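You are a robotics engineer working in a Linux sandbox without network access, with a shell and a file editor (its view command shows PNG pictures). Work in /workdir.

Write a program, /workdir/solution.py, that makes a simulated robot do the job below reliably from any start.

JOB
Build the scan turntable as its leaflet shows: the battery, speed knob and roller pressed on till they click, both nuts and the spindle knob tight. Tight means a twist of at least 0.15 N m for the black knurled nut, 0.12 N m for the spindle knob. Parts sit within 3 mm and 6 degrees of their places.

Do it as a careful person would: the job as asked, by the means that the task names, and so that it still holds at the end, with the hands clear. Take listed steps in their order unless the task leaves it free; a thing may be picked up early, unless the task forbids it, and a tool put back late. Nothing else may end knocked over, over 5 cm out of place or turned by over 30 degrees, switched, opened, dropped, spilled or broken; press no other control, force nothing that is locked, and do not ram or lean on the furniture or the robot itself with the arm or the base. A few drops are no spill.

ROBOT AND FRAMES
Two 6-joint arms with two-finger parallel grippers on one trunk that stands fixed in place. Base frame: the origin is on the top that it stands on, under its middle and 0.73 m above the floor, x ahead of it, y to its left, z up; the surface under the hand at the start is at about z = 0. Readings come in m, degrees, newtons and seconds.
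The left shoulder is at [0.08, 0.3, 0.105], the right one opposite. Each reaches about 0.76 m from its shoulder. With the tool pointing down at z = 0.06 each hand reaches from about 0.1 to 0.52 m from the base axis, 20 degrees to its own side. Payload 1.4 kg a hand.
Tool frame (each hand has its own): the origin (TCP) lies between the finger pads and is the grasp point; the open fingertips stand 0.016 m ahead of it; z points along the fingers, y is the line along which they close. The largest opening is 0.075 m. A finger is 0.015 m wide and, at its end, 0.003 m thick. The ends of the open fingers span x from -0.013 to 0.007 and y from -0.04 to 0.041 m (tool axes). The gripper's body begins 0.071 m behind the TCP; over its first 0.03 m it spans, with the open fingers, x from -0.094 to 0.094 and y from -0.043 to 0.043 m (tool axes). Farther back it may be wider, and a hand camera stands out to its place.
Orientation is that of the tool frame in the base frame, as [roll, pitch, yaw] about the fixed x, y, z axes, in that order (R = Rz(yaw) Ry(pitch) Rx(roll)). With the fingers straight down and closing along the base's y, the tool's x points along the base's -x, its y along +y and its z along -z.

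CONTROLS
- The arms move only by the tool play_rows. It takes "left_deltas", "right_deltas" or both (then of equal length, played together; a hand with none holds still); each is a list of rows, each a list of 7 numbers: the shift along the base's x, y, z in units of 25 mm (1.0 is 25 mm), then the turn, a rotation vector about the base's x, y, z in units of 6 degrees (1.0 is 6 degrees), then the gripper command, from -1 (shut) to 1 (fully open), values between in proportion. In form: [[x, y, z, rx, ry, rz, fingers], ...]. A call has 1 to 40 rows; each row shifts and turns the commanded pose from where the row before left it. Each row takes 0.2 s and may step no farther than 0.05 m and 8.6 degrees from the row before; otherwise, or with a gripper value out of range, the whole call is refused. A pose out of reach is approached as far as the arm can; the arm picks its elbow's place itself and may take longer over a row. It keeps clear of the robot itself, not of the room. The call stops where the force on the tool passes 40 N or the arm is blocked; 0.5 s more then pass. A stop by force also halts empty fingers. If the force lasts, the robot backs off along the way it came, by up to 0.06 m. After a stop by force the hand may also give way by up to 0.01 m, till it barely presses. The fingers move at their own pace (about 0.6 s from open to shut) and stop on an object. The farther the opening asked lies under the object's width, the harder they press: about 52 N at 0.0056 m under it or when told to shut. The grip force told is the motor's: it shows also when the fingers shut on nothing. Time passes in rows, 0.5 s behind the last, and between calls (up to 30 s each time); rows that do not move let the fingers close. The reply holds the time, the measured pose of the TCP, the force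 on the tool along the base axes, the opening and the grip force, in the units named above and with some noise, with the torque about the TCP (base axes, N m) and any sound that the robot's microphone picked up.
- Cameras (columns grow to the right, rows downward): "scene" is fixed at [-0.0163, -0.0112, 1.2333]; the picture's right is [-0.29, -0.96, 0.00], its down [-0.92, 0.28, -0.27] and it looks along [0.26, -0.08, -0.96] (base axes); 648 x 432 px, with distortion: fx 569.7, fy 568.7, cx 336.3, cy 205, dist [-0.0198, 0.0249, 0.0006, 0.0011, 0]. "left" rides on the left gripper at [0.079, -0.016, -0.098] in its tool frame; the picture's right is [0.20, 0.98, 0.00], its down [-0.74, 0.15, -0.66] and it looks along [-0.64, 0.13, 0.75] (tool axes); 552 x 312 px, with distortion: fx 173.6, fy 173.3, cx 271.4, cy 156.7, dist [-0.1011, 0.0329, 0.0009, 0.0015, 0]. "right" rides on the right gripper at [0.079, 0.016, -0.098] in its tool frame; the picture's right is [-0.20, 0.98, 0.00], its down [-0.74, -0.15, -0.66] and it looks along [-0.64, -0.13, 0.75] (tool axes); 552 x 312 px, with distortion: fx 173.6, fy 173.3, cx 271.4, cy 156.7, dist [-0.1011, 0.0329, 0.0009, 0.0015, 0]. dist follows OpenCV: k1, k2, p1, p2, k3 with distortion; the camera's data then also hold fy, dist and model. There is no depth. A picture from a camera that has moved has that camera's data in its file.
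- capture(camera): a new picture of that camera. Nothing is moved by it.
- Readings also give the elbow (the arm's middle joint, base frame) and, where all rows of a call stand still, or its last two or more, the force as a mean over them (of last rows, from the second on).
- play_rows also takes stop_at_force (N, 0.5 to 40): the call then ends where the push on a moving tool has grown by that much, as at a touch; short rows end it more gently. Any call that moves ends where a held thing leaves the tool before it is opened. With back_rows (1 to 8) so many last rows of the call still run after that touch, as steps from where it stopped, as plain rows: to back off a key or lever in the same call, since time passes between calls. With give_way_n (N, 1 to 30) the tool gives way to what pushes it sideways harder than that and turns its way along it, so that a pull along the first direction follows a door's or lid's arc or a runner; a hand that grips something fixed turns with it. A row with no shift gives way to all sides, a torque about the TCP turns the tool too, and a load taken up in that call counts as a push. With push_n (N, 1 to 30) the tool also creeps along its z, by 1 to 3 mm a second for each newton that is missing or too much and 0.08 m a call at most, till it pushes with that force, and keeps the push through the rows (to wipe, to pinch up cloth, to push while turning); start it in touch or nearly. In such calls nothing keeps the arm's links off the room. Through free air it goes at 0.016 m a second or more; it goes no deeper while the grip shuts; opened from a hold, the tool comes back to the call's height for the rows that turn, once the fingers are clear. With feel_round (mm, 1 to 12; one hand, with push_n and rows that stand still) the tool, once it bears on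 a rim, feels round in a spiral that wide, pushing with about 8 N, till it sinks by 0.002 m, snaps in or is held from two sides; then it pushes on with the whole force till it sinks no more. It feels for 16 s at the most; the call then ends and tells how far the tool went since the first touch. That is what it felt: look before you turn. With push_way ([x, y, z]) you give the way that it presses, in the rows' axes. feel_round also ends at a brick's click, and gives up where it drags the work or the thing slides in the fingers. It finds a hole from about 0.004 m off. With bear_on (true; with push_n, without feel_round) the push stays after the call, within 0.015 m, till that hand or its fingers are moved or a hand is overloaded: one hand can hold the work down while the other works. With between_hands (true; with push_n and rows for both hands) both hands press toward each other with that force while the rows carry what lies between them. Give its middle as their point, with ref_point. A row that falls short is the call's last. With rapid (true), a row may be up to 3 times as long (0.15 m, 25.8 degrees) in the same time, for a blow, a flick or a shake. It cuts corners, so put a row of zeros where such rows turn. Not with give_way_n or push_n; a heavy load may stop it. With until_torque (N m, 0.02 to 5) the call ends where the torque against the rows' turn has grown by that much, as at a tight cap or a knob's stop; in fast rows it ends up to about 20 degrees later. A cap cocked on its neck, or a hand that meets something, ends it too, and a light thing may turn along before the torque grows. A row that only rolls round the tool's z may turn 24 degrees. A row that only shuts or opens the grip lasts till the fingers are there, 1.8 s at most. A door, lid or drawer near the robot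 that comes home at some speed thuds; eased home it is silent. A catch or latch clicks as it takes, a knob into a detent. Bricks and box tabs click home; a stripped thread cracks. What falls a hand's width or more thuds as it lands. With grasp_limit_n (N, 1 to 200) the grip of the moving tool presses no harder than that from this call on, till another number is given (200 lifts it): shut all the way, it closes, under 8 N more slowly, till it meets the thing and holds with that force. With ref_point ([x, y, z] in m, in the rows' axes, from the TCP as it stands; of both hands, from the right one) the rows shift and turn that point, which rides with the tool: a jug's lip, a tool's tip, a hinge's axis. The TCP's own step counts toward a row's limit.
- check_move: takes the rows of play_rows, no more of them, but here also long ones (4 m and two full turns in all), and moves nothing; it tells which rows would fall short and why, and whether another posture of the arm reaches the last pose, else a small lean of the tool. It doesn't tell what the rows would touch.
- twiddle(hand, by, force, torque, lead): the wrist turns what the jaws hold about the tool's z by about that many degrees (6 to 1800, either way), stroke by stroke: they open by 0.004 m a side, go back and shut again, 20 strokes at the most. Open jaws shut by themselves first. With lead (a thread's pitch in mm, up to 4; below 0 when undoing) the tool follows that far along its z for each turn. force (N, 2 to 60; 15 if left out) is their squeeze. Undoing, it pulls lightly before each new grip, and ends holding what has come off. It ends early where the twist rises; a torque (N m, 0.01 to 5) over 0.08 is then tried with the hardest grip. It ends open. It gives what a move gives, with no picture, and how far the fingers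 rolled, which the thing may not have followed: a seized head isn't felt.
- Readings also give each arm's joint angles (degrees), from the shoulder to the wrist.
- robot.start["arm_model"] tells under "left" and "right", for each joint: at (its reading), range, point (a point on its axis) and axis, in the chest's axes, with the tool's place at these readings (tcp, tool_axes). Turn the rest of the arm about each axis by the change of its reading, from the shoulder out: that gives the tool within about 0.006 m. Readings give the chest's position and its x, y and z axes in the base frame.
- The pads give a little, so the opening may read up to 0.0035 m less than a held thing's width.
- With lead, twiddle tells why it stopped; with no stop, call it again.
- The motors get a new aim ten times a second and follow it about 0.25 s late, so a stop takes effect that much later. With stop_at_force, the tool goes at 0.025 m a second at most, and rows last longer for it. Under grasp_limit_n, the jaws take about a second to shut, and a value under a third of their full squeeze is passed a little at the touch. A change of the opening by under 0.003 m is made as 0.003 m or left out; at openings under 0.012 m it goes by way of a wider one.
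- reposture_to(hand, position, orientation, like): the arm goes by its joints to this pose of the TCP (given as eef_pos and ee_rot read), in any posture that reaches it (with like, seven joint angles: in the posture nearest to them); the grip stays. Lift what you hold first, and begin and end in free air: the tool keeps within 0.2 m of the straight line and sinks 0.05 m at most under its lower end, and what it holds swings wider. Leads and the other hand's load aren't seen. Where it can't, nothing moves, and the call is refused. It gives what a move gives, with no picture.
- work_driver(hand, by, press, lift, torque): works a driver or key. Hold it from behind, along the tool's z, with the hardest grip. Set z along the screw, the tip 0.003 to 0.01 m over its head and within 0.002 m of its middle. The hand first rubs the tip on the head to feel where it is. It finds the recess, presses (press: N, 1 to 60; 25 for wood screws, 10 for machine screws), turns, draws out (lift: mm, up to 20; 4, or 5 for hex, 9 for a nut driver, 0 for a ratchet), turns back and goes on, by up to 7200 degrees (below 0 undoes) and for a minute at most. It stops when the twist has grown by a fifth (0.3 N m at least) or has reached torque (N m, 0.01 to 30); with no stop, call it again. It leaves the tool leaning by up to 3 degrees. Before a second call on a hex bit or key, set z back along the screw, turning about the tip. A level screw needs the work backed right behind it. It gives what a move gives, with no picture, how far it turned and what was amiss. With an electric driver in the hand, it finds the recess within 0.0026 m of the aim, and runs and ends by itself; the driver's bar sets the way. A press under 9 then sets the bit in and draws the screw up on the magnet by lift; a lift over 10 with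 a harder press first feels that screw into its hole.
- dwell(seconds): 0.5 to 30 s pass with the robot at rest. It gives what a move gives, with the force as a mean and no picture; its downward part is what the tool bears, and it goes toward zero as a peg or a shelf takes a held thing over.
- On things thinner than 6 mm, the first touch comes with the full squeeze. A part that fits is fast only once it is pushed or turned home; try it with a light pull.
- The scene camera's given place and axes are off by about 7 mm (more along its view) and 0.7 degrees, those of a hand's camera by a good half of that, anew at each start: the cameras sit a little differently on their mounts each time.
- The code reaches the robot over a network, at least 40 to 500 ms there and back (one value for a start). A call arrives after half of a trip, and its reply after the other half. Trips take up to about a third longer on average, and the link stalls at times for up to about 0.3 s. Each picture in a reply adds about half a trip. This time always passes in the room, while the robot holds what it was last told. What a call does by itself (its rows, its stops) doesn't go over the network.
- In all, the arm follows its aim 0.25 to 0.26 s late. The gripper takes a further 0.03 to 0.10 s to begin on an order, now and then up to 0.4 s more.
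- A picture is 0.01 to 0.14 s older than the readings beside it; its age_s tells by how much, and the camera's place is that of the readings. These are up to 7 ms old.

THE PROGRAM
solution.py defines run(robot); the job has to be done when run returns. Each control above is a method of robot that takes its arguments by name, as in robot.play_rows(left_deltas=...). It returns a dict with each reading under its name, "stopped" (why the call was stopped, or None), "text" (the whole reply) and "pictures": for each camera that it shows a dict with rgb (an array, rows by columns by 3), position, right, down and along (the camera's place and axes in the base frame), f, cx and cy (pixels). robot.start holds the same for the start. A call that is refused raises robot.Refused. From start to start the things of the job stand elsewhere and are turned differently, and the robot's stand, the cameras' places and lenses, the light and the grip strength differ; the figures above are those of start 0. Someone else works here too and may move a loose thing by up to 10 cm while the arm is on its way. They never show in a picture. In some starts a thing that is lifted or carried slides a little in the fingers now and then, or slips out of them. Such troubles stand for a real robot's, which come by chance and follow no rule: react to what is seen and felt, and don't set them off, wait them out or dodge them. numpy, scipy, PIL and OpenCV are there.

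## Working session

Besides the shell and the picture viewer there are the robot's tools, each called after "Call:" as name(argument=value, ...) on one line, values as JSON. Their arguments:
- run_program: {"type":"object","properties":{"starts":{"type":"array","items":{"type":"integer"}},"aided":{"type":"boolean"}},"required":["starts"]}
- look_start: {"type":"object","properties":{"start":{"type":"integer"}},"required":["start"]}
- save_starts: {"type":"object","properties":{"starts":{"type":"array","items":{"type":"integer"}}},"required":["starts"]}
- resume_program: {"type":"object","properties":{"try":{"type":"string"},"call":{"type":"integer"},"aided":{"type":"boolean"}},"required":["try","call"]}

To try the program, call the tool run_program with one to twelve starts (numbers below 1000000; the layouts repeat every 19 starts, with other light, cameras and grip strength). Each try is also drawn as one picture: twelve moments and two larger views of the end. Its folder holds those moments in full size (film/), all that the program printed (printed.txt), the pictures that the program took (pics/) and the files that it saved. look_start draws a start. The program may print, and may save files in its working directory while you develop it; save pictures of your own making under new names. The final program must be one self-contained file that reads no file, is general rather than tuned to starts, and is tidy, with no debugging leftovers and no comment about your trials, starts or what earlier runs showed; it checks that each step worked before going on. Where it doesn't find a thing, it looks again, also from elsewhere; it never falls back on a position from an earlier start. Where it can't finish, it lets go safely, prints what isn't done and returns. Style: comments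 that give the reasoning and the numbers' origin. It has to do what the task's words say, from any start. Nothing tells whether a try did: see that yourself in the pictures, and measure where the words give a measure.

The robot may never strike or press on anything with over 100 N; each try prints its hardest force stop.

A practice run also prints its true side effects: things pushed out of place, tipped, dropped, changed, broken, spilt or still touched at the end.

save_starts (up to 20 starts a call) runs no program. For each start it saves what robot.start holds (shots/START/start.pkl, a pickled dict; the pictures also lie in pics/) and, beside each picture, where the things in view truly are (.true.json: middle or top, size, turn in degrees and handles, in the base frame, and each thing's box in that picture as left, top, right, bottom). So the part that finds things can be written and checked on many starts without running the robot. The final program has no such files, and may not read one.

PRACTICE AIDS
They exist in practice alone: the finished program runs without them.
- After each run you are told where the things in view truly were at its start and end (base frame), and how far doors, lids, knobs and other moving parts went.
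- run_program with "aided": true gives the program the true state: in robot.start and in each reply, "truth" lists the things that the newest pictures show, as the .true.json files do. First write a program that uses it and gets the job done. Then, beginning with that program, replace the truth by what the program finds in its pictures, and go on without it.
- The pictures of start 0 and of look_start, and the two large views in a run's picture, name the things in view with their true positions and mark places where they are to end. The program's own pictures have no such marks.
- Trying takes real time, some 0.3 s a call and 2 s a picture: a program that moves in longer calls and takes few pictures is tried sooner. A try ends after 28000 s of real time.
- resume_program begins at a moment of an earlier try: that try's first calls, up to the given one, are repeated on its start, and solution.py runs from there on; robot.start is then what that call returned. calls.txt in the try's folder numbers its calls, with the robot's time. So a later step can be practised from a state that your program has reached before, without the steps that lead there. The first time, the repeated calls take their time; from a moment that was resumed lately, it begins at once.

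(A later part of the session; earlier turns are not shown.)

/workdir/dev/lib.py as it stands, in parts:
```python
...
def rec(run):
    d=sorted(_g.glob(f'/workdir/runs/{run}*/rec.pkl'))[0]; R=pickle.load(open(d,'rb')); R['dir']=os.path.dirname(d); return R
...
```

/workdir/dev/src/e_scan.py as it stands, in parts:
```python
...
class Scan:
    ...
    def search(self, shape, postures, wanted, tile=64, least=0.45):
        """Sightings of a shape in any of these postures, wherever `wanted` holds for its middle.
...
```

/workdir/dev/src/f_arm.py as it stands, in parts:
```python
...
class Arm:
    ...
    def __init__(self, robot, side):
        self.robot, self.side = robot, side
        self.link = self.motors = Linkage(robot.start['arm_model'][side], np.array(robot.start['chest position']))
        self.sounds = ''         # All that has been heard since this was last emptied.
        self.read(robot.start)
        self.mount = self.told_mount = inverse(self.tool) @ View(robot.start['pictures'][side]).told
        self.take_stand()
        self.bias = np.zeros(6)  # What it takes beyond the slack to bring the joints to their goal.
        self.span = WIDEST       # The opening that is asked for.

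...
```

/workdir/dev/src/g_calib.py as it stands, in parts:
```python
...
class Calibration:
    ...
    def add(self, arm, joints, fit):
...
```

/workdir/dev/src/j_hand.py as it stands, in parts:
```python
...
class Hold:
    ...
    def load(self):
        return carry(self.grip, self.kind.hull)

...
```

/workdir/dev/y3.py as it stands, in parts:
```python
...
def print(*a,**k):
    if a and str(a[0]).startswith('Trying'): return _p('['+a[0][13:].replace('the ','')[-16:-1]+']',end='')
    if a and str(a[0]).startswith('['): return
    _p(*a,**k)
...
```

```bash
cd /workdir/dev && python - <<'E'
from lib import *
R=rec('036_start42')
for c in 352,364,366,367,370,374:
    name,kw,reply,t=R['log'][c-1]; print(c,reply['text'][:900].replace('\n',' / ')); print()
print(R['start']['arm_model']['right']['range'])
for n in R['notes']:
    if n['call']>=257 and n['tag'] in('setback',): print(n['call'],n['text'],[l.strip() for l in n['tb'].splitlines() if 'File' in l and 0 or 'self.' in l or 'arm.' in l])
    if n['call']>=257 and n['tag'] in('move',): print(n)
E
cat src/i_plan.py
```

```text
352 every row is in reach

364 time_s: 591.1 / left_eef_pos: [0.151, 0.554, 0.2994] / left_ee_rot: [-179.9, 34.6, -109.8] / left_wrist_force: [-0.1, 0.2, 0.1] / left_ft_torque: [0.02, 0.02, -0.05] / left_opening: 0.0546 / left_grip_force: 0.1 / left_joint angles: [-70.3, -10.4, 0.0, 75.5, 80.2, 89.8, -0.1] / left_elbow: [0.0509, 0.2738, 0.3651] / right_eef_pos: [0.1575, -0.3058, 0.1063] / right_ee_rot: [-178.0, -31.7, -115.9] / right_wrist_force: [0.3, 0.2, -0.5] / right_ft_torque: [0.03, 0.02, 0.0] / right_opening: 0.0165 / right_grip_force: 51.0 / right_joint angles: [36.6, -9.4, 0.0, 130.6, 86.7, 105.9, -24.1] / right_elbow: [0.041, -0.3141, 0.3651] / right hand out of reach, approached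 as far as the arm can: row 3 (row 3: joint 4 at its end (1 is at the shoulder); short by 0.005 m and 1.0 degrees) / right joints allow a turn about the tool's z of: [20.0, 0.0] / chest position: [0.0, 0.0, 0.1051] / chest axes: [[1.0, 0.0, 0.0], [0.0, 1.0, 0.0], [0.0, 0.0

366 time_s: 594.1 / left_eef_pos: [0.1509, 0.5539, 0.2994] / left_ee_rot: [-179.9, 34.6, -109.8] / left_wrist_force: [0.4, 0.7, 0.1] / left_ft_torque: [0.03, -0.03, -0.02] / left_opening: 0.0546 / left_grip_force: 0.0 / left_joint angles: [-70.3, -10.4, 0.0, 75.5, 80.2, 89.8, -0.1] / left_elbow: [0.0509, 0.2738, 0.3651] / right_eef_pos: [0.1529, -0.3068, 0.1018] / right_ee_rot: [179.6, -35.9, -114.9] / right_wrist_force: [0.2, -0.4, -0.4] / right_ft_torque: [-0.04, -0.03, 0.01] / right_opening: 0.0165 / right_grip_force: 50.5 / right_joint angles: [37.1, -5.6, 0.0, 131.4, 86.9, 105.6, -23.3] / right_elbow: [0.0552, -0.3041, 0.3679] / right hand out of reach, approached as far as the arm can: row 5 (row 5: joint 4 at its end (1 is at the shoulder); short by 0.008 m and 0.0 degrees) / right joints allow a turn about the tool's z of: [10.0, 0.0] / chest position: [0.0, 0.0, 0.1051] / chest axes: [[1.0, 0.0, 0.0], [0.0, 1.0, 0.0], [0.

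367 time_s: 601.7 / left_eef_pos: [0.1508, 0.5539, 0.2994] / left_ee_rot: [-179.9, 34.6, -109.7] / left_wrist_force: [-1.0, 0.7, 0.7] / left_ft_torque: [0.01, 0.01, -0.01] / left_opening: 0.0546 / left_grip_force: 0.1 / left_joint angles: [-70.4, -10.4, 0.0, 75.5, 80.2, 89.8, -0.1] / left_elbow: [0.0509, 0.2738, 0.3651] / right_eef_pos: [0.1392, -0.3012, 0.1347] / right_ee_rot: [172.0, -1.9, 141.8] / right_wrist_force: [-0.6, 0.4, -0.1] / right_ft_torque: [0.04, 0.01, 0.05] / right_opening: 0.0165 / right_grip_force: 51.0 / right_joint angles: [-25.7, -35.1, 0.0, 127.2, 88.0, 81.8, 12.6] / right_elbow: [-0.059, -0.2429, 0.321] / right hand out of reach, approached as far as the arm can: row 34 (row 34: the arm would meet the robot's body; short by 0.005 m and 3.0 degrees) / right joints allow a turn about the tool's z of: [0.0, -70.0] / chest position: [0.0, 0.0, 0.1051] / chest axes: [[1.0, 0.0, 0.0], [0.0, 1.0, 0.0], [0.0, 0.0, 

370 time_s: 618.2 / left_eef_pos: [0.1507, 0.5537, 0.2995] / left_ee_rot: [-179.9, 34.6, -109.7] / left_wrist_force: [-0.7, -0.3, 0.5] / left_ft_torque: [0.0, -0.01, -0.01] / left_opening: 0.0546 / left_grip_force: 0.1 / left_joint angles: [-70.4, -10.5, 0.0, 75.6, 80.3, 89.9, -0.1] / left_elbow: [0.0509, 0.2738, 0.3651] / right_eef_pos: [0.1386, -0.3082, 0.1341] / right_ee_rot: [173.8, 0.9, 141.3] / right_wrist_force: [-0.5, -1.9, 0.1] / right_ft_torque: [0.05, 0.0, 0.02] / right_opening: 0.0165 / right_grip_force: 50.9 / right_joint angles: [-25.7, -36.8, 0.0, 127.4, 87.1, 84.1, 13.0] / right_elbow: [-0.064, -0.2401, 0.3171] / right hand out of reach, approached as far as the arm can: row 34 (row 34: the arm would meet the robot's body; short by 0.009 m and 6.0 degrees) / right joints allow a turn about the tool's z of: [20.0, -60.0] / chest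 position: [0.0, 0.0, 0.1051] / chest axes: [[1.0, 0.0, 0.0], [0.0, 1.0, 0.0], [0.0, 0.0,

374 time_s: 638.8 / left_eef_pos: [0.1508, 0.5534, 0.2996] / left_ee_rot: [-179.9, 34.7, -109.7] / left_wrist_force: [0.2, 0.0, -0.6] / left_ft_torque: [0.04, -0.02, -0.02] / left_opening: 0.0546 / left_grip_force: 0.1 / left_joint angles: [-70.4, -10.5, 0.0, 75.6, 80.3, 89.9, -0.1] / left_elbow: [0.0511, 0.2733, 0.365] / right_eef_pos: [0.1407, -0.325, 0.1813] / right_ee_rot: [-152.0, 22.9, -123.0] / right_wrist_force: [0.1, 0.3, -0.5] / right_ft_torque: [0.09, -0.07, 0.07] / right_opening: 0.0165 / right_grip_force: 50.6 / right_joint angles: [30.8, -63.4, 0.0, 123.9, 87.2, 105.6, -25.0] / right_elbow: [-0.126, -0.41, 0.2228] / right hand out of reach, approached as far as the arm can: row 19 (row 19: joint 4 at its end (1 is at the shoulder); short by 0.002 m and 3.0 degrees) / right joints allow a turn about the tool's z of: [0.0, 0.0] / chest position: [0.0, 0.0, 0.1051] / chest axes: [[1.0, 0.0, 0.0], [0.0, 1.0, 0.0], [0.0, 

[[-148.0, 173.0], [-88.0, 118.0], [0.0, 0.0], [2.0, 175.0], [-88.0, 88.0], [2.0, 178.0], [-118.0, 118.0]]
{'tag': 'move', 'call': 352, 'kind': 'ball post', 'arm': 'right', 'cost': np.float64(9.044381107639131), 'target': array([[-0.97,  0.26,  0.  ,  0.43],
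       [-0.26, -0.97,  0.  , -0.28],
       [ 0.  ,  0.  ,  1.  ,  0.  ],
       [ 0.  ,  0.  ,  0.  ,  1.  ]]), 'grip': array([[-0.43, -0.87, -0.25,  0.  ],
       [-0.75,  0.5 , -0.43,  0.01],
       [ 0.5 ,  0.  , -0.87,  0.04],
       [ 0.  ,  0.  ,  0.  ,  1.  ]]), 'pose': array([[ 1.  , -0.  ,  0.01,  0.14],
       [-0.  ,  1.  ,  0.  , -0.3 ],
       [-0.01, -0.  ,  1.  ,  0.  ],
       [ 0.  ,  0.  ,  0.  ,  1.  ]])}
365 out of reach ['self.set_down(move.target)', 'self.bring(raised(place, 20 * MM))', 'self.travel(arm, arm.lifted(arm.link.inverse(place @ inverse(self.hold.grip)), height))', 'self.cross(arm, goal)', 'arm.follow(way, 0.8 if len(load) else 1.0)']
368 out of reach ['self.recover()', 'self.put_back()', 'return self.set_down(places[np.argmin(costs)])', 'self.bring(raised(place, 20 * MM))', 'self.travel(arm, arm.lifted(arm.link.inverse(place @ inverse(self.hold.grip)), height))', 'self.cross(arm, goal)', 'arm.follow(way, 0.8 if len(load) else 1.0)']
371 out of reach ['self.recover()', 'self.put_back()', 'return self.set_down(places[np.argmin(costs)])', 'self.bring(raised(place, 20 * MM))', 'self.travel(arm, arm.lifted(arm.link.inverse(place @ inverse(self.hold.grip)), height))', 'self.cross(arm, goal)', 'arm.follow(way, 0.8 if len(load) else 1.0)']
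374 out of reach ['self.recover()', 'self.put_back()', 'return self.set_down(places[np.argmin(costs)])', 'self.bring(raised(place, 20 * MM))', 'self.travel(arm, arm.lifted(arm.link.inverse(place @ inverse(self.hold.grip)), height))', 'self.cross(arm, goal)', 'arm.follow(way, 0.8 if len(load) else 1.0)']
377 out of reach ['self.recover()', 'self.put_back()', 'return self.set_down(places[np.argmin(costs)])', 'self.bring(raised(place, 20 * MM))', 'self.travel(arm, arm.lifted(arm.link.inverse(place @ inverse(self.hold.grip)), height))', 'self.cross(arm, goal)', 'arm.follow(way, 0.8 if len(load) else 1.0)']
380 out of reach ['self.recover()', 'self.put_back()', 'return self.set_down(places[np.argmin(costs)])', 'self.bring(raised(place, 20 * MM))', 'self.travel(arm, arm.lifted(arm.link.inverse(place @ inverse(self.hold.grip)), height))', 'self.cross(arm, goal)', 'arm.follow(way, 0.8 if len(load) else 1.0)']


# ---------------------------------------------------------------------------
# Choosing the arm and the grip.  A grip is a yaw and a tilt of the tool in the part's frame; the
# tilt is about the line along which the fingers close, and lets the arm reach farther.
# ---------------------------------------------------------------------------

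YAWS = np.arange(0, 360, 15)
TILTS = np.array([-30, -20, -10, 0, 6, 12, 18, 24, 30, 36, 45, 54])
TIP_BALLS = 40   # So many of the hand's balls fill the fingers' ends.
SPARE = 18 * MM  # The fingers come down this much wider open than a part is.


def grip_pose(kind, yaw, tilt):
    rotation = about(2, yaw * DEG) @ about(1, -tilt * DEG) @ TOOL_DOWN
    return pose(kind.level * UP - rotation @ PINCH, rotation)


def headroom(kind, place):
    """The rise from a grip that brings the fingertips 12 mm above the part."""
    return carry(place, kind.hull)[:, 2].max() - carry(place, kind.level * UP[None])[0, 2] + 17 * MM


def tool_costs(arm, terrain, tools, opening, rise, leeway=0.0):
    """How awkward each pose of the tool is; infinite where it, or the pose `rise` above it, won't do.
    A pose that was chosen before is given some `leeway`, for what a closer look has shifted."""
    low, high = arm.link.inverse(tools), arm.link.inverse(raised(tools, rise))
    room = np.minimum(arm.link.room(low), arm.link.room(high))
    slack = 1000 * leeway * DEG
    fine, costs = room > 3 * DEG - slack, np.full(room.shape, np.inf)
    if fine.any():
        clear = arm.clearances(terrain, low[fine], min(opening, WIDEST))
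        tips, rest = clear[:, :TIP_BALLS].min(1), clear[:, TIP_BALLS:].min(1)
        lean, bend = np.pi - lean_of(tools[fine]), arm.bend(high[fine])
        # The elbow should be neither nearly straight nor near 140 degrees, where the arm meets itself.
        cost = (np.exp(-tips / (3 * MM)) + 3 * np.exp(-rest / (6 * MM)) + 2 * np.exp(-room[fine] / (8 * DEG))
                + ((lean - 10 * DEG) / (22 * DEG)) ** 2 + np.exp((low[fine][:, 2] - 138 * DEG) / (5 * DEG))
                + 0.5 * np.exp((STRAIGHT - bend) / (10 * DEG)))
        costs[fine] = np.where((tips > -1 * MM - leeway) & (rest > 3 * MM - leeway) & (bend > 25 * DEG - 3 * slack), cost, np.inf)
    return costs


def grip_costs(arm, terrain, kind, place, rise=None, spare=SPARE):
    """Costs of all grips (by tilt and yaw) on a part at this place."""
    tools = place @ grip_pose(kind, *np.meshgrid(YAWS, TILTS))
    return tool_costs(arm, terrain, tools, max(kind.grips.values()) + spare, rise or headroom(kind, place))


def place_costs(arm, terrain, step, place):
    costs = grip_costs(arm, terrain, step.kind, place, step.top - step.seat + 13 * MM, 8 * MM)
    if step.finish == 'screw':
        # A thread takes few strokes only if the hand has room to turn both ways.
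        fine = np.isfinite(costs)
        strokes = sum(np.logical_and.accumulate([np.roll(fine, way * i, 1) for i in range(1, 6)]).sum(0) for way in (-1, 1))
        costs = np.where(strokes >= 3, costs + 8 / np.maximum(strokes, 1), np.inf)
    return costs


def carry_costs(kind, here, there):
    """Costs of taking a part between two places, by its turn on the way, the tilt and the grip's yaw."""
    allowed = np.where(np.isin(YAWS, list(kind.grips)), 0, np.inf)
    return np.array([here + allowed + np.roll(there, -i, 1) for i in range(len(YAWS))])


class Move:
    """Taking a part by a grip and turning it by `turn`: to its place, or to a `spot` on the table
    from which a better grip or the other arm can take it there.  Then `target` is its pose at that spot."""
    spare = SPARE

    def __init__(self, arm, part, costs, spot=None, extra=0.0):
        self.arm, self.part, self.spot, self.costs = arm, part, spot, costs + extra
        self.choose()

    def choose(self):
        turn_index, *self.index = np.unravel_index(np.argmin(self.costs), self.costs.shape)
        tilt, yaw = TILTS[self.index[0]], YAWS[self.index[1]]
        self.cost, self.turn = self.costs.min(), YAWS[turn_index] * DEG
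        self.grip, self.width = grip_pose(self.part.shape, yaw, tilt), self.part.shape.grips.get(yaw)
        self.target = None if self.spot is None else standing(*self.spot[:2], self.turn)

    def rule_out(self, other):
        """Drops the grip of another move, which the robot won't make, and doubts those near it."""
        if self.arm is other.arm and self.part is other.part:
            tilt, yaw = other.index
            apart = np.hypot((TILTS[:, None] - TILTS[tilt]) / 12, wrapped(YAWS - YAWS[yaw], 360) / 30)
            self.costs = self.costs + np.where(apart > 0, 0.5 * np.exp(-apart ** 2), np.inf)


def plan_twist(table, arms, step, variety):
    """The arm and the grip with which to go on screwing down a part that has been let go."""
    costs = np.array([place_costs(arm, table.terrain(arm), step, table.base @ table.place(step)) for arm in arms])
    side, tilt, yaw = np.unravel_index(np.argmin(costs + variety * RANDOM.random(costs.shape)), costs.shape)
    return arms[side], grip_pose(step.kind, YAWS[yaw], TILTS[tilt])


def plan_move(table, arms, step, variety):
    """The best next move for a step.  `variety` adds random costs, so that a retry goes another way."""
    kind, place = step.kind, table.base @ table.place(step)
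    parts = [part for part in table.parts(kind) if table.trusts(part)] or table.parts(kind)[:1]
    noise = lambda: variety * RANDOM.random((len(TILTS), len(YAWS))) + variety * RANDOM.random()
    fallen = next((part for part in parts if part.fallen), None)
    # A fallen part comes first, as it may be in the way.  The large ones fit best straight from where they lean.
    if fallen and (kind.radius < 0.04 or lean_of(fallen.pose) > 30 * DEG):
        return plan_righting(table, arms, fallen, variety)
    terrains = {arm: table.terrain(arm, without=fallen) for arm in arms}
    ends = {arm: place_costs(arm, terrains[arm], step, place) + noise() for arm in arms}
    picks = {(arm, part): grip_costs(arm, terrains[arm], kind, part.pose) + noise() for arm in arms for part in parts}
    same = np.where(YAWS % kind.period == 0, 0, np.inf)[:, None, None]
    moves = [Move(arm, part, carry_costs(kind, costs, ends[arm]) + same) for (arm, part), costs in picks.items()]
    detour = 2.5  # What setting a part down and taking it again costs by itself.
    if min(move.cost for move in moves) > 2 + detour:
        for spot in table.bare_spots(terrains[arms[0]], kind, place[:3, 3] * [0.7, 0.7, 0])[:40:2]:
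            there = {arm: grip_costs(arm, terrains[arm], kind, pose(spot)) for arm in arms}
            onward = np.array([min((carry_costs(kind, np.roll(there[arm], -i, 1), ends[arm]) + same).min() for arm in arms)
                               for i in range(len(YAWS))])
            moves += [Move(arm, part, carry_costs(kind, costs, there[arm]) + onward[:, None, None], spot, detour)
                      for (arm, part), costs in picks.items()]
    for margin in 10 * MM, 2 * MM:
        left = [copy.copy(move) for move in moves]
        for _ in range(60):
            best = min(left, key=lambda move: move.cost)
            if not np.isfinite(best.cost):
                break
            if best.arm.admits(best.arm.link.inverse(best.part.pose @ best.grip), min(best.width + SPARE, WIDEST), margin):
                return best
            for move in left:
                move.rule_out(best)
            for move in left:
                move.choose()
    raise Setback(f'no grip takes the {kind.name} to its place')


Righting = collections.namedtuple('Righting', 'cost arm part grip width spare target')


def plan_righting(table, arms, part, variety):
    """The best move for a part that has fallen.  It is gripped with the fingers closing level, and the hand
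    pitches about that line till it stands; if no arm can, it is first laid down at a handier spot and heading."""
    kind, terrains = part.shape, {arm: table.terrain(arm, without=part) for arm in arms}
    yaws, tilts, widest = list(kind.grips), np.arange(-128, 129, 4), max(kind.grips.values())
    spots = table.bare_spots(table.terrain(arms[0]), kind, np.array([0.3, table.base[1, 3], 0]))
    sites = np.array([standing(*spot[:2], YAWS * DEG) for spot in spots[:60:1 + len(spots) // 30]]).reshape(-1, 4, 4)
    if not spots:
        raise Setback(f'there is no room to stand the {kind.name} up')
    if kind.period == 15:  # A round part may be thought of as turned so that a grip is just level.
        part.pose = part.pose @ standing(0, 0, np.arctan2(part.pose[2, 1], part.pose[2, 0]))

    @functools.lru_cache(None)
    def landings(arm, yaw, tilt, lean):
        places = sites @ kind.resting(yaw, lean)
        costs = tool_costs(arm, terrains[arm], places @ grip_pose(kind, yaw, tilt), widest + SPARE, 25 * MM)
        return sorted(zip(costs + variety * RANDOM.random(len(costs)), places), key=lambda landing: landing[0])

    def moves(place, leans, count):
        tools = place @ grip_pose(kind, *np.meshgrid(yaws, tilts))
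        for arm, spare in itertools.product(arms, (SPARE, SPARE / 2)):  # It may lie close to something.
            costs = tool_costs(arm, terrains[arm], tools, widest + spare, headroom(kind, place))
            costs += (tools[..., 2, 1] / 0.1) ** 2 + SPARE / spare + variety * RANDOM.random(costs.shape)
            for (tilt, row), lean in itertools.product(zip(tilts, costs), leans):
                yaw = yaws[np.argmin(row)]
                if row.min() < 12 and abs(tilt - lean) < 65:
                    yield from (Righting(row.min() + cost + (wrapped(lean, 90) / 25) ** 2, arm, part, grip_pose(kind, yaw, tilt),
                                         kind.grips[yaw], spare, target) for cost, target in landings(arm, yaw, tilt, lean)[:count])

    def admitted(options):
        for move in sorted(options, key=lambda move: move.cost)[:40]:
            ends = move.arm.link.inverse(np.array([part.pose, move.target]) @ move.grip)
            if move.cost < 30 and all(move.arm.admits(joints, move.width + move.spare, 4 * MM) for joints in ends):
                return move

    best = None if part.upside_down else admitted(moves(part.pose, kind.tips, 2))
    if best is None or best.cost > 13:
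        laid = [move for move in moves(part.pose, (-90, 90), len(sites)) if move.cost < 10 + 6 * part.upside_down]
        truly = kind.flip if part.upside_down else np.eye(4)
        onward = lambda move: min((later.cost for later in moves(move.target @ truly, kind.tips, 1)), default=np.inf)
        best = admitted([best] * bool(best) + [laid[i]._replace(cost=laid[i].cost + onward(laid[i]))
                                               for i in RANDOM.permutation(len(laid))[:80]])
    if best is None:
        raise Setback(f'the fallen {kind.name} cannot be gripped')
    return best
```

View /workdir/runs/036_start42/film.png

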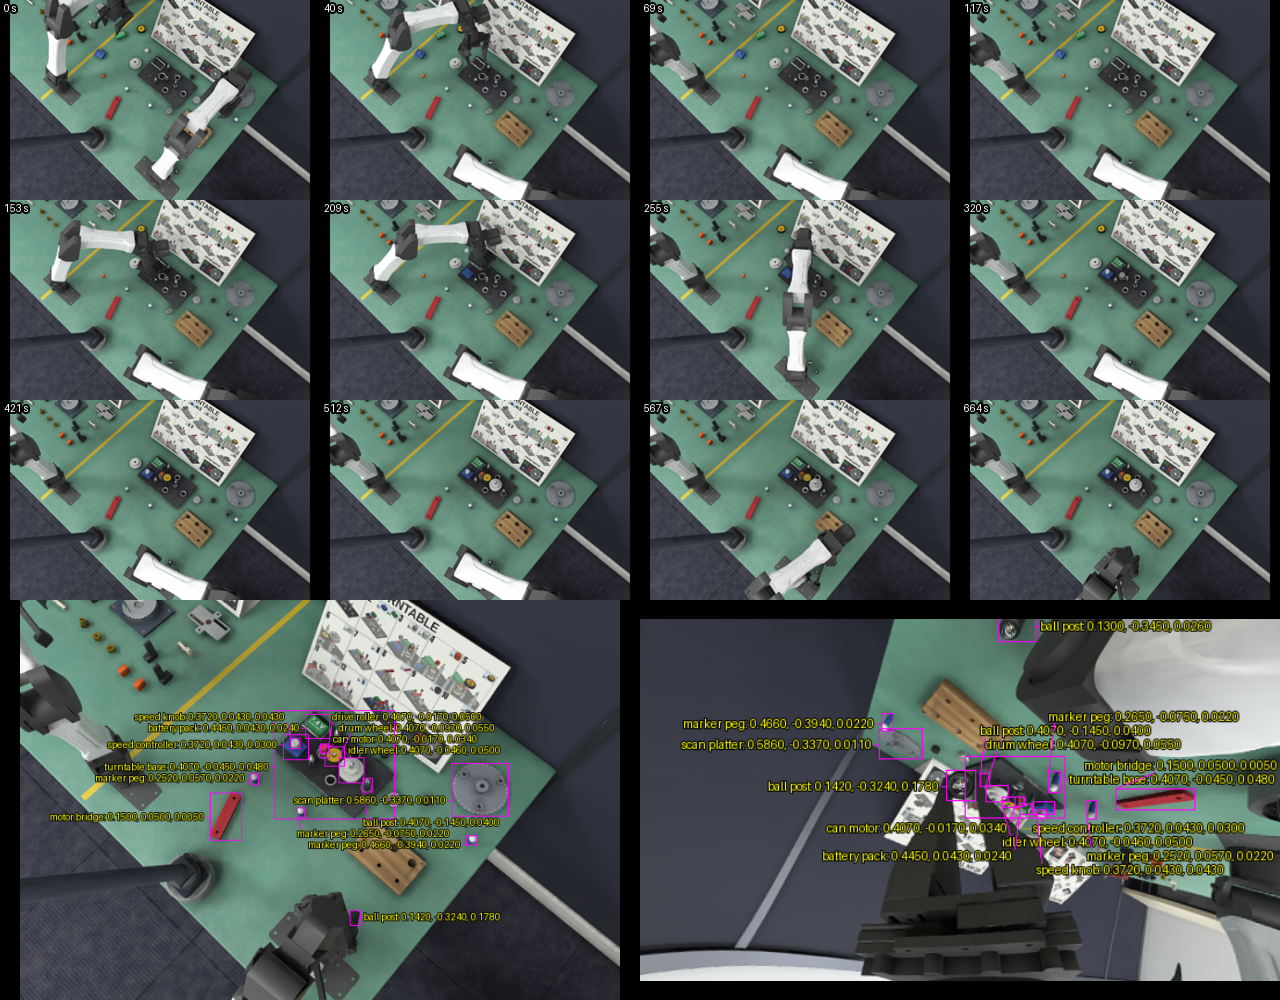

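```bash
cd /workdir/dev && ls ../runs | grep -E "start(4|23|42)$"; for r in ../runs/0{2,3}*_start{4,23}; do [ -f $r/printed.txt ] && echo $r && grep -o "[0-9]* post [a-z]* p[0-9]*" $r/printed.txt | tr '\n' ';'; echo; done; python - <<'E'
import json,glob,numpy as np
# how near the shoulders do parts stand, over all layouts
for s in list(range(19))+list(range(100,119)):
    T=[]
    for f in glob.glob(f'/workdir/shots/{s}/pics/*.true.json'): T+=json.load(open(f))['things']
    o=set()
    for t in T:
        c=t['centre']; r=min(np.hypot(c[0]-.08,c[1]-y) for y in(.3,-.3))
        if r<.125 and t['name'] in('ball post','marker peg','speed controller','battery pack','can motor','speed knob','drive roller','idler wheel','drum wheel','motor bridge','black knurled nut','scan platter','spindle knob'): o.add((t['name'],tuple(c[:2]),round(r,3)))
    if o: print(s,s%19,o)
E
```

```text
002_start4
004_start4
005_start4
008_start4
009_start4
031_start23
032_start23
035_start4
036_start42


../runs/035_start4

../runs/031_start23
450 post r p8;484 post r p0;
../runs/032_start23
270 post r p1;296 post rrr p1;368 post r p1;
0 0 {('marker peg', (0.174, -0.319), np.float64(0.096)), ('drum wheel', (0.156, -0.215), np.float64(0.114))}
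2 2 {('ball post', (0.191, -0.306), np.float64(0.111))}
4 4 {('ball post', (0.139, -0.302), np.float64(0.059))}
6 6 {('can motor', (0.154, 0.257), np.float64(0.086))}
7 7 {('marker peg', (0.183, -0.35), np.float64(0.114))}
8 8 {('ball post', (0.147, -0.25), np.float64(0.084))}
10 10 {('speed knob', (0.142, -0.196), np.float64(0.121)), ('ball post', (0.144, -0.293), np.float64(0.064))}
11 11 {('ball post', (0.193, -0.289), np.float64(0.114)), ('marker peg', (0.137, -0.219), np.float64(0.099))}
12 12 {('ball post', (0.157, -0.205), np.float64(0.122))}
13 13 {('ball post', (0.141, -0.37), np.float64(0.093))}
15 15 {('drive roller', (0.141, -0.276), np.float64(0.066))}
16 16 {('speed controller', (0.16, -0.291), np.float64(0.081)), ('marker peg', (0.149, -0.235), np.float64(0.095)), ('speed knob', (0.114, -0.194), np.float64(0.111))}
17 17 {('speed knob', (0.139, -0.24), np.float64(0.084)), ('drive roller', (0.196, -0.265), np.float64(0.121))}
18 18 {('ball post', (0.139, -0.267), np.float64(0.068))}
101 6 {('can motor', (0.154, 0.257), np.float64(0.086))}
102 7 {('marker peg', (0.183, -0.35), np.float64(0.114))}
103 8 {('ball post', (0.147, -0.25), np.float64(0.084))}
105 10 {('marker peg', (0.195, -0.346), np.float64(0.124)), ('speed knob', (0.142, -0.196), np.float64(0.121)), ('ball post', (0.144, -0.293), np.float64(0.064))}
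106 11 {('marker peg', (0.137, -0.219), np.float64(0.099))}
107 12 {('ball post', (0.157, -0.205), np.float64(0.122))}
108 13 {('ball post', (0.141, -0.37), np.float64(0.093))}
110 15 {('drive roller', (0.141, -0.276), np.float64(0.066))}
111 16 {('speed controller', (0.16, -0.291), np.float64(0.081)), ('marker peg', (0.149, -0.235), np.float64(0.095)), ('speed knob', (0.114, -0.194), np.float64(0.111))}
112 17 {('speed knob', (0.139, -0.24), np.float64(0.084)), ('drive roller', (0.196, -0.265), np.float64(0.121))}
113 18 {('ball post', (0.139, -0.267), np.float64(0.068))}
114 0 {('marker peg', (0.174, -0.319), np.float64(0.096)), ('drum wheel', (0.156, -0.215), np.float64(0.114))}
116 2 {('ball post', (0.191, -0.306), np.float64(0.111))}
118 4 {('ball post', (0.139, -0.302), np.float64(0.059))}
```

```bash
cd /workdir/dev && cat src/j_hand.py
```

```text
# ---------------------------------------------------------------------------
# Holding, inserting and tightening a part.
# ---------------------------------------------------------------------------

class Hold:
    """A part between the fingers; `grip` is its pose in the tool frame.  Against the dark base the
    edges of dark parts mislead, so the grip is measured over the mat, at the part's `origin`."""

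    def __init__(self, arm, part):
        self.arm, self.kind, self.width, self.origin = arm, part.shape, arm.opening, part.pose
        # The fingers have centred the part, and squared it if it has flat sides.
        self.grip = inverse(arm.tool) @ part.pose
        if astray(part.pose):
            self.grip = nudged(self.grip, np.r_[0, 0, 0, np.cross(self.grip[:3, 2], unit(self.grip[:3, 2] * [1, 0, 1]))])
        if len(self.kind.grips) < len(YAWS):
            self.grip = self.grip @ standing(0, 0, wrapped(np.arctan2(-self.grip[1, 0], self.grip[1, 1]), np.pi / 2))
        self.grip[1, 3] -= carry(self.grip, self.kind.level * UP[None])[0, 1]

    @property
    def thing(self):
        return Thing(self.kind, self.arm.tool @ self.grip)

    @property
    def load(self):
        return carry(self.grip, self.kind.hull)

    @property
    def lost(self):
        return self.arm.opening < self.width - 4 * MM

    def sight(self, view, others, margin):
        """A fit of the part, and whether it has slid: then it must fit better so, by this margin.
        One view tells a part's lean and its distance too poorly, so these are left as they were."""
        tool, guess = self.arm.tool, self.thing.pose
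        doubt = spread(np.array([1.2, 0.4, 0.7]) * MM, np.array([0.4, 0.4, 0.8]) * DEG, tool[:3, :3],
                       guess[:3, 3] - carry(tool, PINCH[None])[0])
        stayed = Fit(view, self.kind, guess, doubt, others)
        slid = search_fit(view, self.kind, guess, doubt + spread(4 * MM * UP, 0), others) if stayed.match < 0.85 else stayed
        note('held', kind=self.kind, cam=view.pose, tool=tool, w=self.arm.opening, pose=stayed.pose, slid=slid.pose, guess=guess, m0=stayed.match, match=slid.match)  # DEV
        apart = length(np.subtract(*view.project(np.array([slid.pose, stayed.pose])[:, :3, 3])))
        return (slid, True) if slid.match > stayed.match + margin and apart > 1.5 else (stayed, False)

    def measure(self, others):
        """Measures how the part sits in the fingers now; tells whether it was recognised."""
        fit, _ = self.sight(self.arm.look(), others, 0.1)
        self.check()
        if fit.match > 0.3:
            self.grip = inverse(self.arm.tool) @ fit.pose
        return fit.match > 0.3

    def check(self):
        if self.lost:
            raise Setback(f'the {self.kind.name} slipped out')


class Insertion:
    """Brings a held part from above its place into it.

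    The fits are tighter than the arm is exact, the pins have flat tops, and friction stops the arm
    from sliding under load.  So the part is set on lightly, and lifted and set on elsewhere if it
    did not go in.  `errors` are guesses of how far the part truly is from where it is reckoned; each
    miss makes some of them less likely, and the next try goes where most of the rest agree."""

    def __init__(self, table, hold, step, turn):
        self.table, self.hold, self.arm, self.step, self.turn = table, hold, hold.arm, step, turn
        self.drift = np.zeros(3)  # How far the part lands from where it is sent.
        # 4.5 N are enough to be sure of a touch, and 5.5 mm to be sure that the part has gone in.
        self.push = max(4.5 * self.arm.softness(hold.thing.pose[:3, 3]), 5.5 * MM)
        self.arm.sounds = ''
        self.arm.dip(self.arm.sent, 8 * MM)  # So the joints' backlash is taken up as it will be in each try.
        view = self.arm.look()
        _, self.in_doubt = hold.sight(view, [table.build], 0.2)
        self.sight_seat(view)
        # A single camera is least sure along its line of sight; some guesses are wild ones.
        sight = unit(self.seat[:3, :3].T @ (view.eye - hold.thing.pose[:3, 3]))
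        draws = RANDOM.normal(size=(6000, 4)) * RANDOM.choice([1, 1, 1, 2, 3], (6000, 1))
        self.errors = np.array([0.8, 0.8, 0.7]) * MM * draws[:, :3] + 1 * MM * draws[:, 3:] * sight
        self.odds = np.full(len(draws), 1 / len(draws))

    def sight_seat(self, view):
        self.seat = self.table.sight_base(view, self.step, self.hold.thing) @ self.table.place(self.step, self.turn)
        tool = self.tool_for(np.zeros(2), self.step.seat)
        joints = self.arm.link.inverse(np.array([tool, self.tool_for(np.zeros(2), self.step.top + 5 * MM)]))
        if not np.all(self.arm.reaches(joints, 0)) or self.arm.clearances(
                self.table.terrain(self.arm), joints[0], self.arm.opening).min() < -1.5 * MM:
            raise Setback(f'the {self.hold.kind.name} cannot be fitted as it is held')

    def tool_for(self, spot, height, lean=np.zeros(3)):
        """The tool's pose that sets the part's foot this far off the seat's middle and above the table."""
        return self.seat @ pose(np.r_[spot, height - self.step.seat] - self.drift, turn(lean)) @ inverse(self.hold.grip)

    def where(self):
        """The foot's offset from the seat's middle, and its height above the table, as reckoned."""
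        return (inverse(self.seat) @ self.hold.thing.pose)[:3, 3] + self.step.seat * UP

    @property
    def height(self):
        return self.where()[2] + self.odds @ self.errors[:, 2]

    @property
    def clicked(self):
        return 'snap' in self.arm.sounds

    def peck(self, spot, depth, trust):
        """Lifts the part and lowers it at a spot; gives how far from there it came to rest."""
        self.arm.dip(self.tool_for(spot, depth), self.step.top + 8 * MM + max(0.0, self.drift[2]) - depth)
        miss = self.where() - np.r_[spot, depth]
        self.drift = np.clip(self.drift + np.multiply(trust, miss), -15 * MM, 15 * MM)
        note('peck', spot=spot, at=self.where(), h=self.height, F=self.arm.force, up=miss[2], depth=depth, drift=self.drift)  # DEV
        self.hold.check()
        return miss

    def chances(self, spots, play):
        """For each spot and each guess, the chance that the part goes in there."""
        return 0.9 / (1 + (length(spots[..., None, :] + self.errors[:, :2]) / play) ** 4)

    def best_spot(self):
        spots = -RANDOM.choice(self.errors[:, :2], 200, p=self.odds)
        return spots[np.argmax(self.chances(spots, self.step.play + 0.3 * MM) @ self.odds)]

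    def missed(self, at):
        """Most misses end on the rim, and so tell the error in height; near ones may wedge a little lower."""
        below = self.step.rim - at[2] - self.errors[:, 2]
        near = 0.6 * self.chances(at[:2], self.step.play + 1 * MM)
        ending = (1 - near) * np.exp(-0.5 * (below / (0.45 * MM)) ** 2) + 0.3 * near * (np.abs(below - 1.7 * MM) < 1.7 * MM)
        self.odds *= (1 - self.chances(at[:2], self.step.play)) * (ending + 0.02)
        self.odds /= self.odds.sum()

    def rock(self, spot):
        """Wobbles the part under the push, to free it where it has wedged."""
        depth = self.where()[2] - self.push
        ways = [np.array([np.cos(a), np.sin(a)]) for a in np.arange(9) * np.pi / 4]
        tools = [self.tool_for(spot + 1.5 * MM * way, depth, 2 * DEG * np.array([-way[1], way[0], 0])) for way in ways]
        self.arm.slide(*tools, self.tool_for(spot, depth))

    def sink(self, goal):
        """Lowers a part that has gone in to this height."""
        spot, rocks = self.where()[:2], 0
        for _ in range(14):
            if self.arm.held_up - self.drift[2] < 0.6 * self.push:
                self.arm.slide(self.tool_for(spot, self.where()[2] - 1.2 * self.push), step=4 * MM)
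            elif self.height > goal + 1.5 * MM and rocks < 3 and not self.clicked:
                self.rock(spot)
                rocks += 1
            else:
                break
            note('sink', at=self.where(), h=self.height, F=self.arm.force, up=self.arm.held_up, rocks=rocks)  # DEV

    def press_with(self, *forces):
        for force in forces:
            if not self.clicked:
                self.arm.push(self.hold.thing.pose[:3, 3], force)
                note('press', at=self.where(), h=self.height, F=self.arm.force, up=self.arm.held_up, snap=self.clicked)  # DEV
        self.arm.relax()

    def press(self):
        """Presses till the catch clicks.  The catches take some 16 N, but a part that is held a little askew
        binds, and from 25 N on the fingers slide.  Then it is let go, and pressed on its top with shut fingers."""
        arm, hold = self.arm, self.hold
        self.press_with(15, 20, 24)
        if not self.clicked:
            tool, clear, span = arm.tool, headroom(hold.kind, hold.thing.pose), hold.width + 12 * MM
            arm.set_fingers(span)
            arm.rise(clear)
            arm.set_fingers(0)
            arm.dip(raised(tool, clear - 15 * MM), 10 * MM)
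            self.press_with(15, 22, 28, 34)
            arm.rise(15 * MM)
            if not self.clicked:
                arm.set_fingers(span)
                arm.land(tool, np.zeros(3))
                arm.set_fingers(0)
        return self.clicked

    def square_platter(self):
        """The platter may have turned; the peg that has gone in leads it back to how the leaflet shows it."""
        platter = self.table.host(self.step).pose
        square = platter @ standing(0, 0, -wrapped(yaw_of(platter), PLATTER.period * DEG))
        spot = (inverse(self.table.place(self.step, self.turn)) @ square @ standing(*self.step.at))[:2, 3]
        if length(spot - self.where()[:2]) > 2 * MM:
            self.arm.slide(self.tool_for(spot, self.where()[2]), step=1 * MM)

    def finish(self):
        """Takes a part home that has gone in; tells whether it got there.  Fingertips that land beside
        it may hold it up a little, and then it slides home when let go."""
        step = self.step
        if step.finish != 'click':
            self.sink(step.seat)
            if step.host is PLATTER:
                self.square_platter()
            return self.height < step.seat + min(0.35 * (step.rim - step.seat), 6 * MM)
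        if not self.clicked:
            self.sink(step.seat + 3 * MM)
        return self.clicked or self.press()

    def feel_rim(self):
        """The height that the part is reckoned at when set on well off the middle.  On one side it may slip off."""
        across, rests = 5.5 * MM * (self.seat[:3, :3].T @ self.arm.tool[:3, 1])[:2], []
        for side in 1, -1:
            self.peck(side * across, self.step.rim - self.push, (0.3, 0.3, 0))
            rests.append(self.where())
        highest = max(rests, key=lambda rest: rest[2])
        self.missed(highest)
        return highest[2]

    def run(self, tries):
        """Tells whether the part went in; if not, it is left in the air."""
        step, jams = self.step, 0
        for _ in range(3):  # In the air, to learn the drift.
            if length(self.peck(np.zeros(2), step.top + 5 * MM, 0.8)) < 3.5 * MM:
                break
        felt = self.feel_rim() if step.lead else 0.0  # So short a way in can only be told from that.
        for _ in range(tries):
            self.peck(self.best_spot(), step.rim - self.push, (0.35, 0.35, 0))
            rest = self.where()
            felt = max(felt, rest[2])
            if not step.lead and 1.2 * MM < step.rim - self.height < 3.5 * MM:
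                self.rock(rest[:2])
                note('rock', at=self.where(), h=self.height, F=self.arm.force, up=self.arm.held_up, rocks=0)  # DEV
            entered = rest[2] < felt - 0.55 * step.lead if step.lead else self.height < step.rim - 3.5 * MM
            if not entered and not self.clicked:
                self.missed(rest)
            elif step.finish == 'screw' or self.finish():
                return True
            else:
                self.missed(rest)
                if (jams := jams + 1) == 2:
                    break
        self.arm.slide(raised(self.arm.sent, self.arm.held_up + step.top + 12 * MM - self.where()[2]))
        return False


class Tightening:
    """Screws down a part that sits on its thread, by strokes about the thread's axis.  The tool
    mostly leans, so the robot's own twiddling, which turns about the tool's axis, would not do."""

    PITCH = 1 * MM
    TIGHT = 0.27  # N m: well over the 0.15 asked for, as friction adds up to 0.1 to the reading.
    PRESS = 8     # N: by its weight alone the base holds only 0.3 N m before it turns along.

    def __init__(self, table, hold, step, turn):
        self.table, self.hold, self.step = table, hold, step
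        self.base = table.sight_base(hold.arm.look(), step, hold.thing)
        self.top, self.turned = (inverse(self.base) @ hold.thing.pose)[2, 3], 0.0
        self.use(hold.arm, inverse(hold.grip), turn)

    def use(self, arm, grip, turn=0.0):
        """Lays out the strokes for an arm and a grip."""
        self.arm = self.hold.arm = arm
        self.hold.grip, self.turn, self.drift = inverse(grip), turn, np.zeros(3)
        self.angles = self.span()
        if len(self.angles) < 7:
            raise Setback(f'there is no room to turn the {self.hold.kind.name}')

    @property
    def place(self):
        """The part's pose on the base, sunk by its turns so far; the threads are 6 to 7 mm long."""
        return levelled(self.table.place(self.step, self.turn), self.top - min(self.PITCH * self.turned / (2 * np.pi), 7 * MM))

    @property
    def axis(self):
        return (self.base @ self.place)[:3, 3]

    @property
    def angle(self):
        return yaw_of(inverse(self.base @ self.place) @ self.hold.thing.pose)

    def tools(self, angles):
        """The tool's poses that turn the part by these angles from how it was set on."""
        return self.base @ self.place @ standing(0, 0, angles) @ inverse(self.hold.grip)

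    def sight(self):
        self.base = self.table.sight_base(self.arm.look(), self.step, Thing(self.hold.kind, self.base @ self.place))

    def span(self):
        """The angles of the longest stroke that the arm and the room allow."""
        angles = np.arange(70, -76, -5) * DEG
        fine = np.isfinite(tool_costs(self.arm, self.table.terrain(self.arm), raised(self.tools(angles), self.step.seat - self.top),
                                      self.hold.width + SPARE, self.top - self.step.seat + 12 * MM, 1 * MM))
        middle = np.argmin(np.abs(angles))
        return angles[middle + 1 - np.logical_and.accumulate(fine[middle::-1]).sum():
                      middle + np.logical_and.accumulate(fine[middle:]).sum()]

    def wring(self, angles, pace, **options):
        """Presses the part down and turns it through these angles; tells whether the twist ended that."""
        arm, start = self.arm, self.angle
        arm.push(self.axis, self.PRESS)
        stop = arm.attempt(arm.pressing(arm.link.inverse(self.tools(angles)), self.axis, self.PRESS), pace, **options)
        self.turned += max(0.0, start - self.angle)
        note('stroke', stop=stop, T=arm.torque[2], F=arm.force, reached=self.angle, at=(inverse(self.base @ self.table.place(self.step)) @ self.hold.thing.pose)[:3, 3], w=arm.opening)  # DEV
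        if stop and 'torque' not in stop:
            raise Setback(stop)
        return bool(stop)

    def stroke(self):
        """Tells whether the part got tight.  A stop by the twist slackens the arm, so the twist is then
        measured at rest, 7 degrees farther on; it grows by 0.012 N m a degree."""
        for _ in range(6):
            ahead = self.angles[:-1][self.angles[:-1] < self.angle - 2 * DEG]
            if not len(ahead) or not self.wring(ahead, 0.8, until_torque=0.3):
                break
            self.wring(np.full(4, self.angle - 7 * DEG), 0.3)
            if self.arm.torque[2] > self.TIGHT:
                return True
        return False

    def take_anew(self, look):
        """Lets go, turns the hand back and grips again; tells whether the part was there."""
        arm, hold, here = self.arm, self.hold, self.angle
        arm.relax()
        arm.span = hold.width + SPARE
        back = np.r_[here, self.angles[self.angles > here][::-1]]
        arm.follow([arm.goal] * 2 + [*arm.link.inverse(raised(self.tools(back), np.linspace(0, 6 * MM, len(back))))], 0.8)
        if look:
            self.sight()
        self.drift = arm.land(self.tools(self.angles[0]), self.drift)
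        arm.set_fingers(0)
        return abs(arm.opening - hold.width) < 1.5 * MM

    def run(self):
        """Tells whether the part got tight.  If not, it is not on its thread."""
        holding = self.arm.span == 0
        for count in itertools.count():
            if holding and self.stroke():
                return True
            if self.turned > 12 * 2 * np.pi or count > 200:  # The threads have about six turns.
                return False
            holding = self.take_anew(count % 5 == 4) or self.take_anew(True)
            if not holding:
                raise Setback(f'the fingers do not close well on the {self.hold.kind.name}')
```

```bash
cd /workdir/dev && cat > t99.py <<'E'
"""out-of-reach events and other stops in runs"""
import sys,glob,re,os
from lib import *
for run in sys.argv[1:]:
  for d in sorted(glob.glob('/workdir/runs/'+run+'*')):
    n=os.path.basename(d)
    try: R=rec(n)
    except Exception as e: continue
    for i,(name,kw,reply,t) in enumerate(R['log']):
        if name=='play_rows' and isinstance(reply,dict):
            side='left' if 'left_deltas' in kw else 'right'
            m=re.search(r'out of reach, approached as far as the arm can: (.*)',reply['text'])
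            if m or (reply['stopped'] and 'torque' not in reply['stopped']): print(n,i+1,side,len(kw[side+'_deltas']),reply[side+'_joint angles'],reply[side+'_eef_pos'],(m.group(1) if m else reply['stopped'])[:110])
E
python t99.py 032 036 035; cat ../runs/032_start23/printed.txt
```

```text
032_start29 1031 right 12 [45.2, 10.0, 0.0, 90.6, 60.9, 91.0, 2.8] [0.3087, -0.0505, 0.1375] stopped in row 6 (right hand): the held thing left the tool; the commanded pose is now the measured one
032_start36 174 left 7 [42.5, 23.8, 0.0, 101.9, 11.3, 66.3, -21.4] [0.3853, -0.069, 0.0539] stopped in row 7 (left hand): the arm was blocked; the commanded pose is now the measured one
032_start36 186 left 7 [77.2, 35.7, 0.0, 85.7, 20.7, 70.3, -18.5] [0.1348, -0.2223, 0.0321] row 2 (row 2: the arm would meet the robot's body; short by 0.004 m and 1.0 degrees)
032_start37 807 right 15 [-6.9, 33.8, 0.0, 67.1, 66.4, 100.4, 35.9] [0.4934, -0.357, 0.0928] stopped in row 4 (right hand): the held thing left the tool; the commanded pose is now the measured one
036_start42 364 right 40 [36.6, -9.4, 0.0, 130.6, 86.7, 105.9, -24.1] [0.1575, -0.3058, 0.1063] row 3 (row 3: joint 4 at its end (1 is at the shoulder); short by 0.005 m and 1.0 degrees)
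036_start42 366 right 5 [37.1, -5.6, 0.0, 131.4, 86.9, 105.6, -23.3] [0.1529, -0.3068, 0.1018] row 5 (row 5: joint 4 at its end (1 is at the shoulder); short by 0.008 m and 0.0 degrees)
036_start42 367 right 40 [-25.7, -35.1, 0.0, 127.2, 88.0, 81.8, 12.6] [0.1392, -0.3012, 0.1347] row 34 (row 34: the arm would meet the robot's body; short by 0.005 m and 3.0 degrees)
036_start42 370 right 40 [-25.7, -36.8, 0.0, 127.4, 87.1, 84.1, 13.0] [0.1386, -0.3082, 0.1341] row 34 (row 34: the arm would meet the robot's body; short by 0.009 m and 6.0 degrees)
036_start42 373 right 39 [-24.4, -36.4, 0.0, 127.8, 86.7, 83.4, 14.6] [0.141, -0.3035, 0.1322] row 31 (row 31: the arm would meet the robot's body; short by 0.007 m and 5.0 degrees)
036_start42 374 right 32 [30.8, -63.4, 0.0, 123.9, 87.2, 105.6, -25.0] [0.1407, -0.325, 0.1813] row 19 (row 19: joint 4 at its end (1 is at the shoulder); short by 0.002 m and 3.0 degrees)
036_start42 376 right 33 [-26.7, -30.5, 0.0, 128.2, 87.0, 81.7, 11.9] [0.1413, -0.3041, 0.1261] row 25 (row 25: the arm would meet the robot's body; short by 0.004 m and 3.0 degrees)
036_start42 379 right 33 [-25.1, -37.6, 0.0, 127.3, 87.1, 84.4, 13.4] [0.1385, -0.3076, 0.135] row 24 (row 24: the arm would meet the robot's body; short by 0.005 m and 3.0 degrees)
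035_start0 256 left 1 [39.7, 64.1, 0.0, 44.4, 49.6, 43.3, 114.0] [0.4156, -0.1877, 0.0594] row 1 (row 1: the arm can't take that pose from this posture; short by 0.0 m and 3.0 degrees)
035_start1 240 left 26 [23.4, 5.3, 0.0, 95.2, 75.2, 105.5, 65.5] [0.3346, 0.1876, 0.1369] stopped in row 10 (left hand): the held thing left the tool; the commanded pose is now the measured one
56 ller l p3 m91; 80 tery l p3; 145 otor r p1 r3 m71; 170 knob l p2; 196 ller l p1; 220 dler l p1 m73; 243 drum r p1 m84; 270 post r p1 m68; Trying anew: the ball post is not where it was seen.
[336 651] route lacks 6
296 post rrr p1 m91; [383 719] route lacks 9
368 post r p1 m65,81; 398 idge l p1 m90; 425 nut r p3 s28 T0.47; Trying anew: the nut is not where it was seen.
582 nut rr p3 s35 T0.43; [810 1821] route lacks 4
792 tter r p1 m83; 822 knob r p3 s19 T0.64; 950  peg r p1 m83; 972  peg r p9 m90; 1011  peg r p1 m85; wall 1976 calls 1035 sim 2353
```

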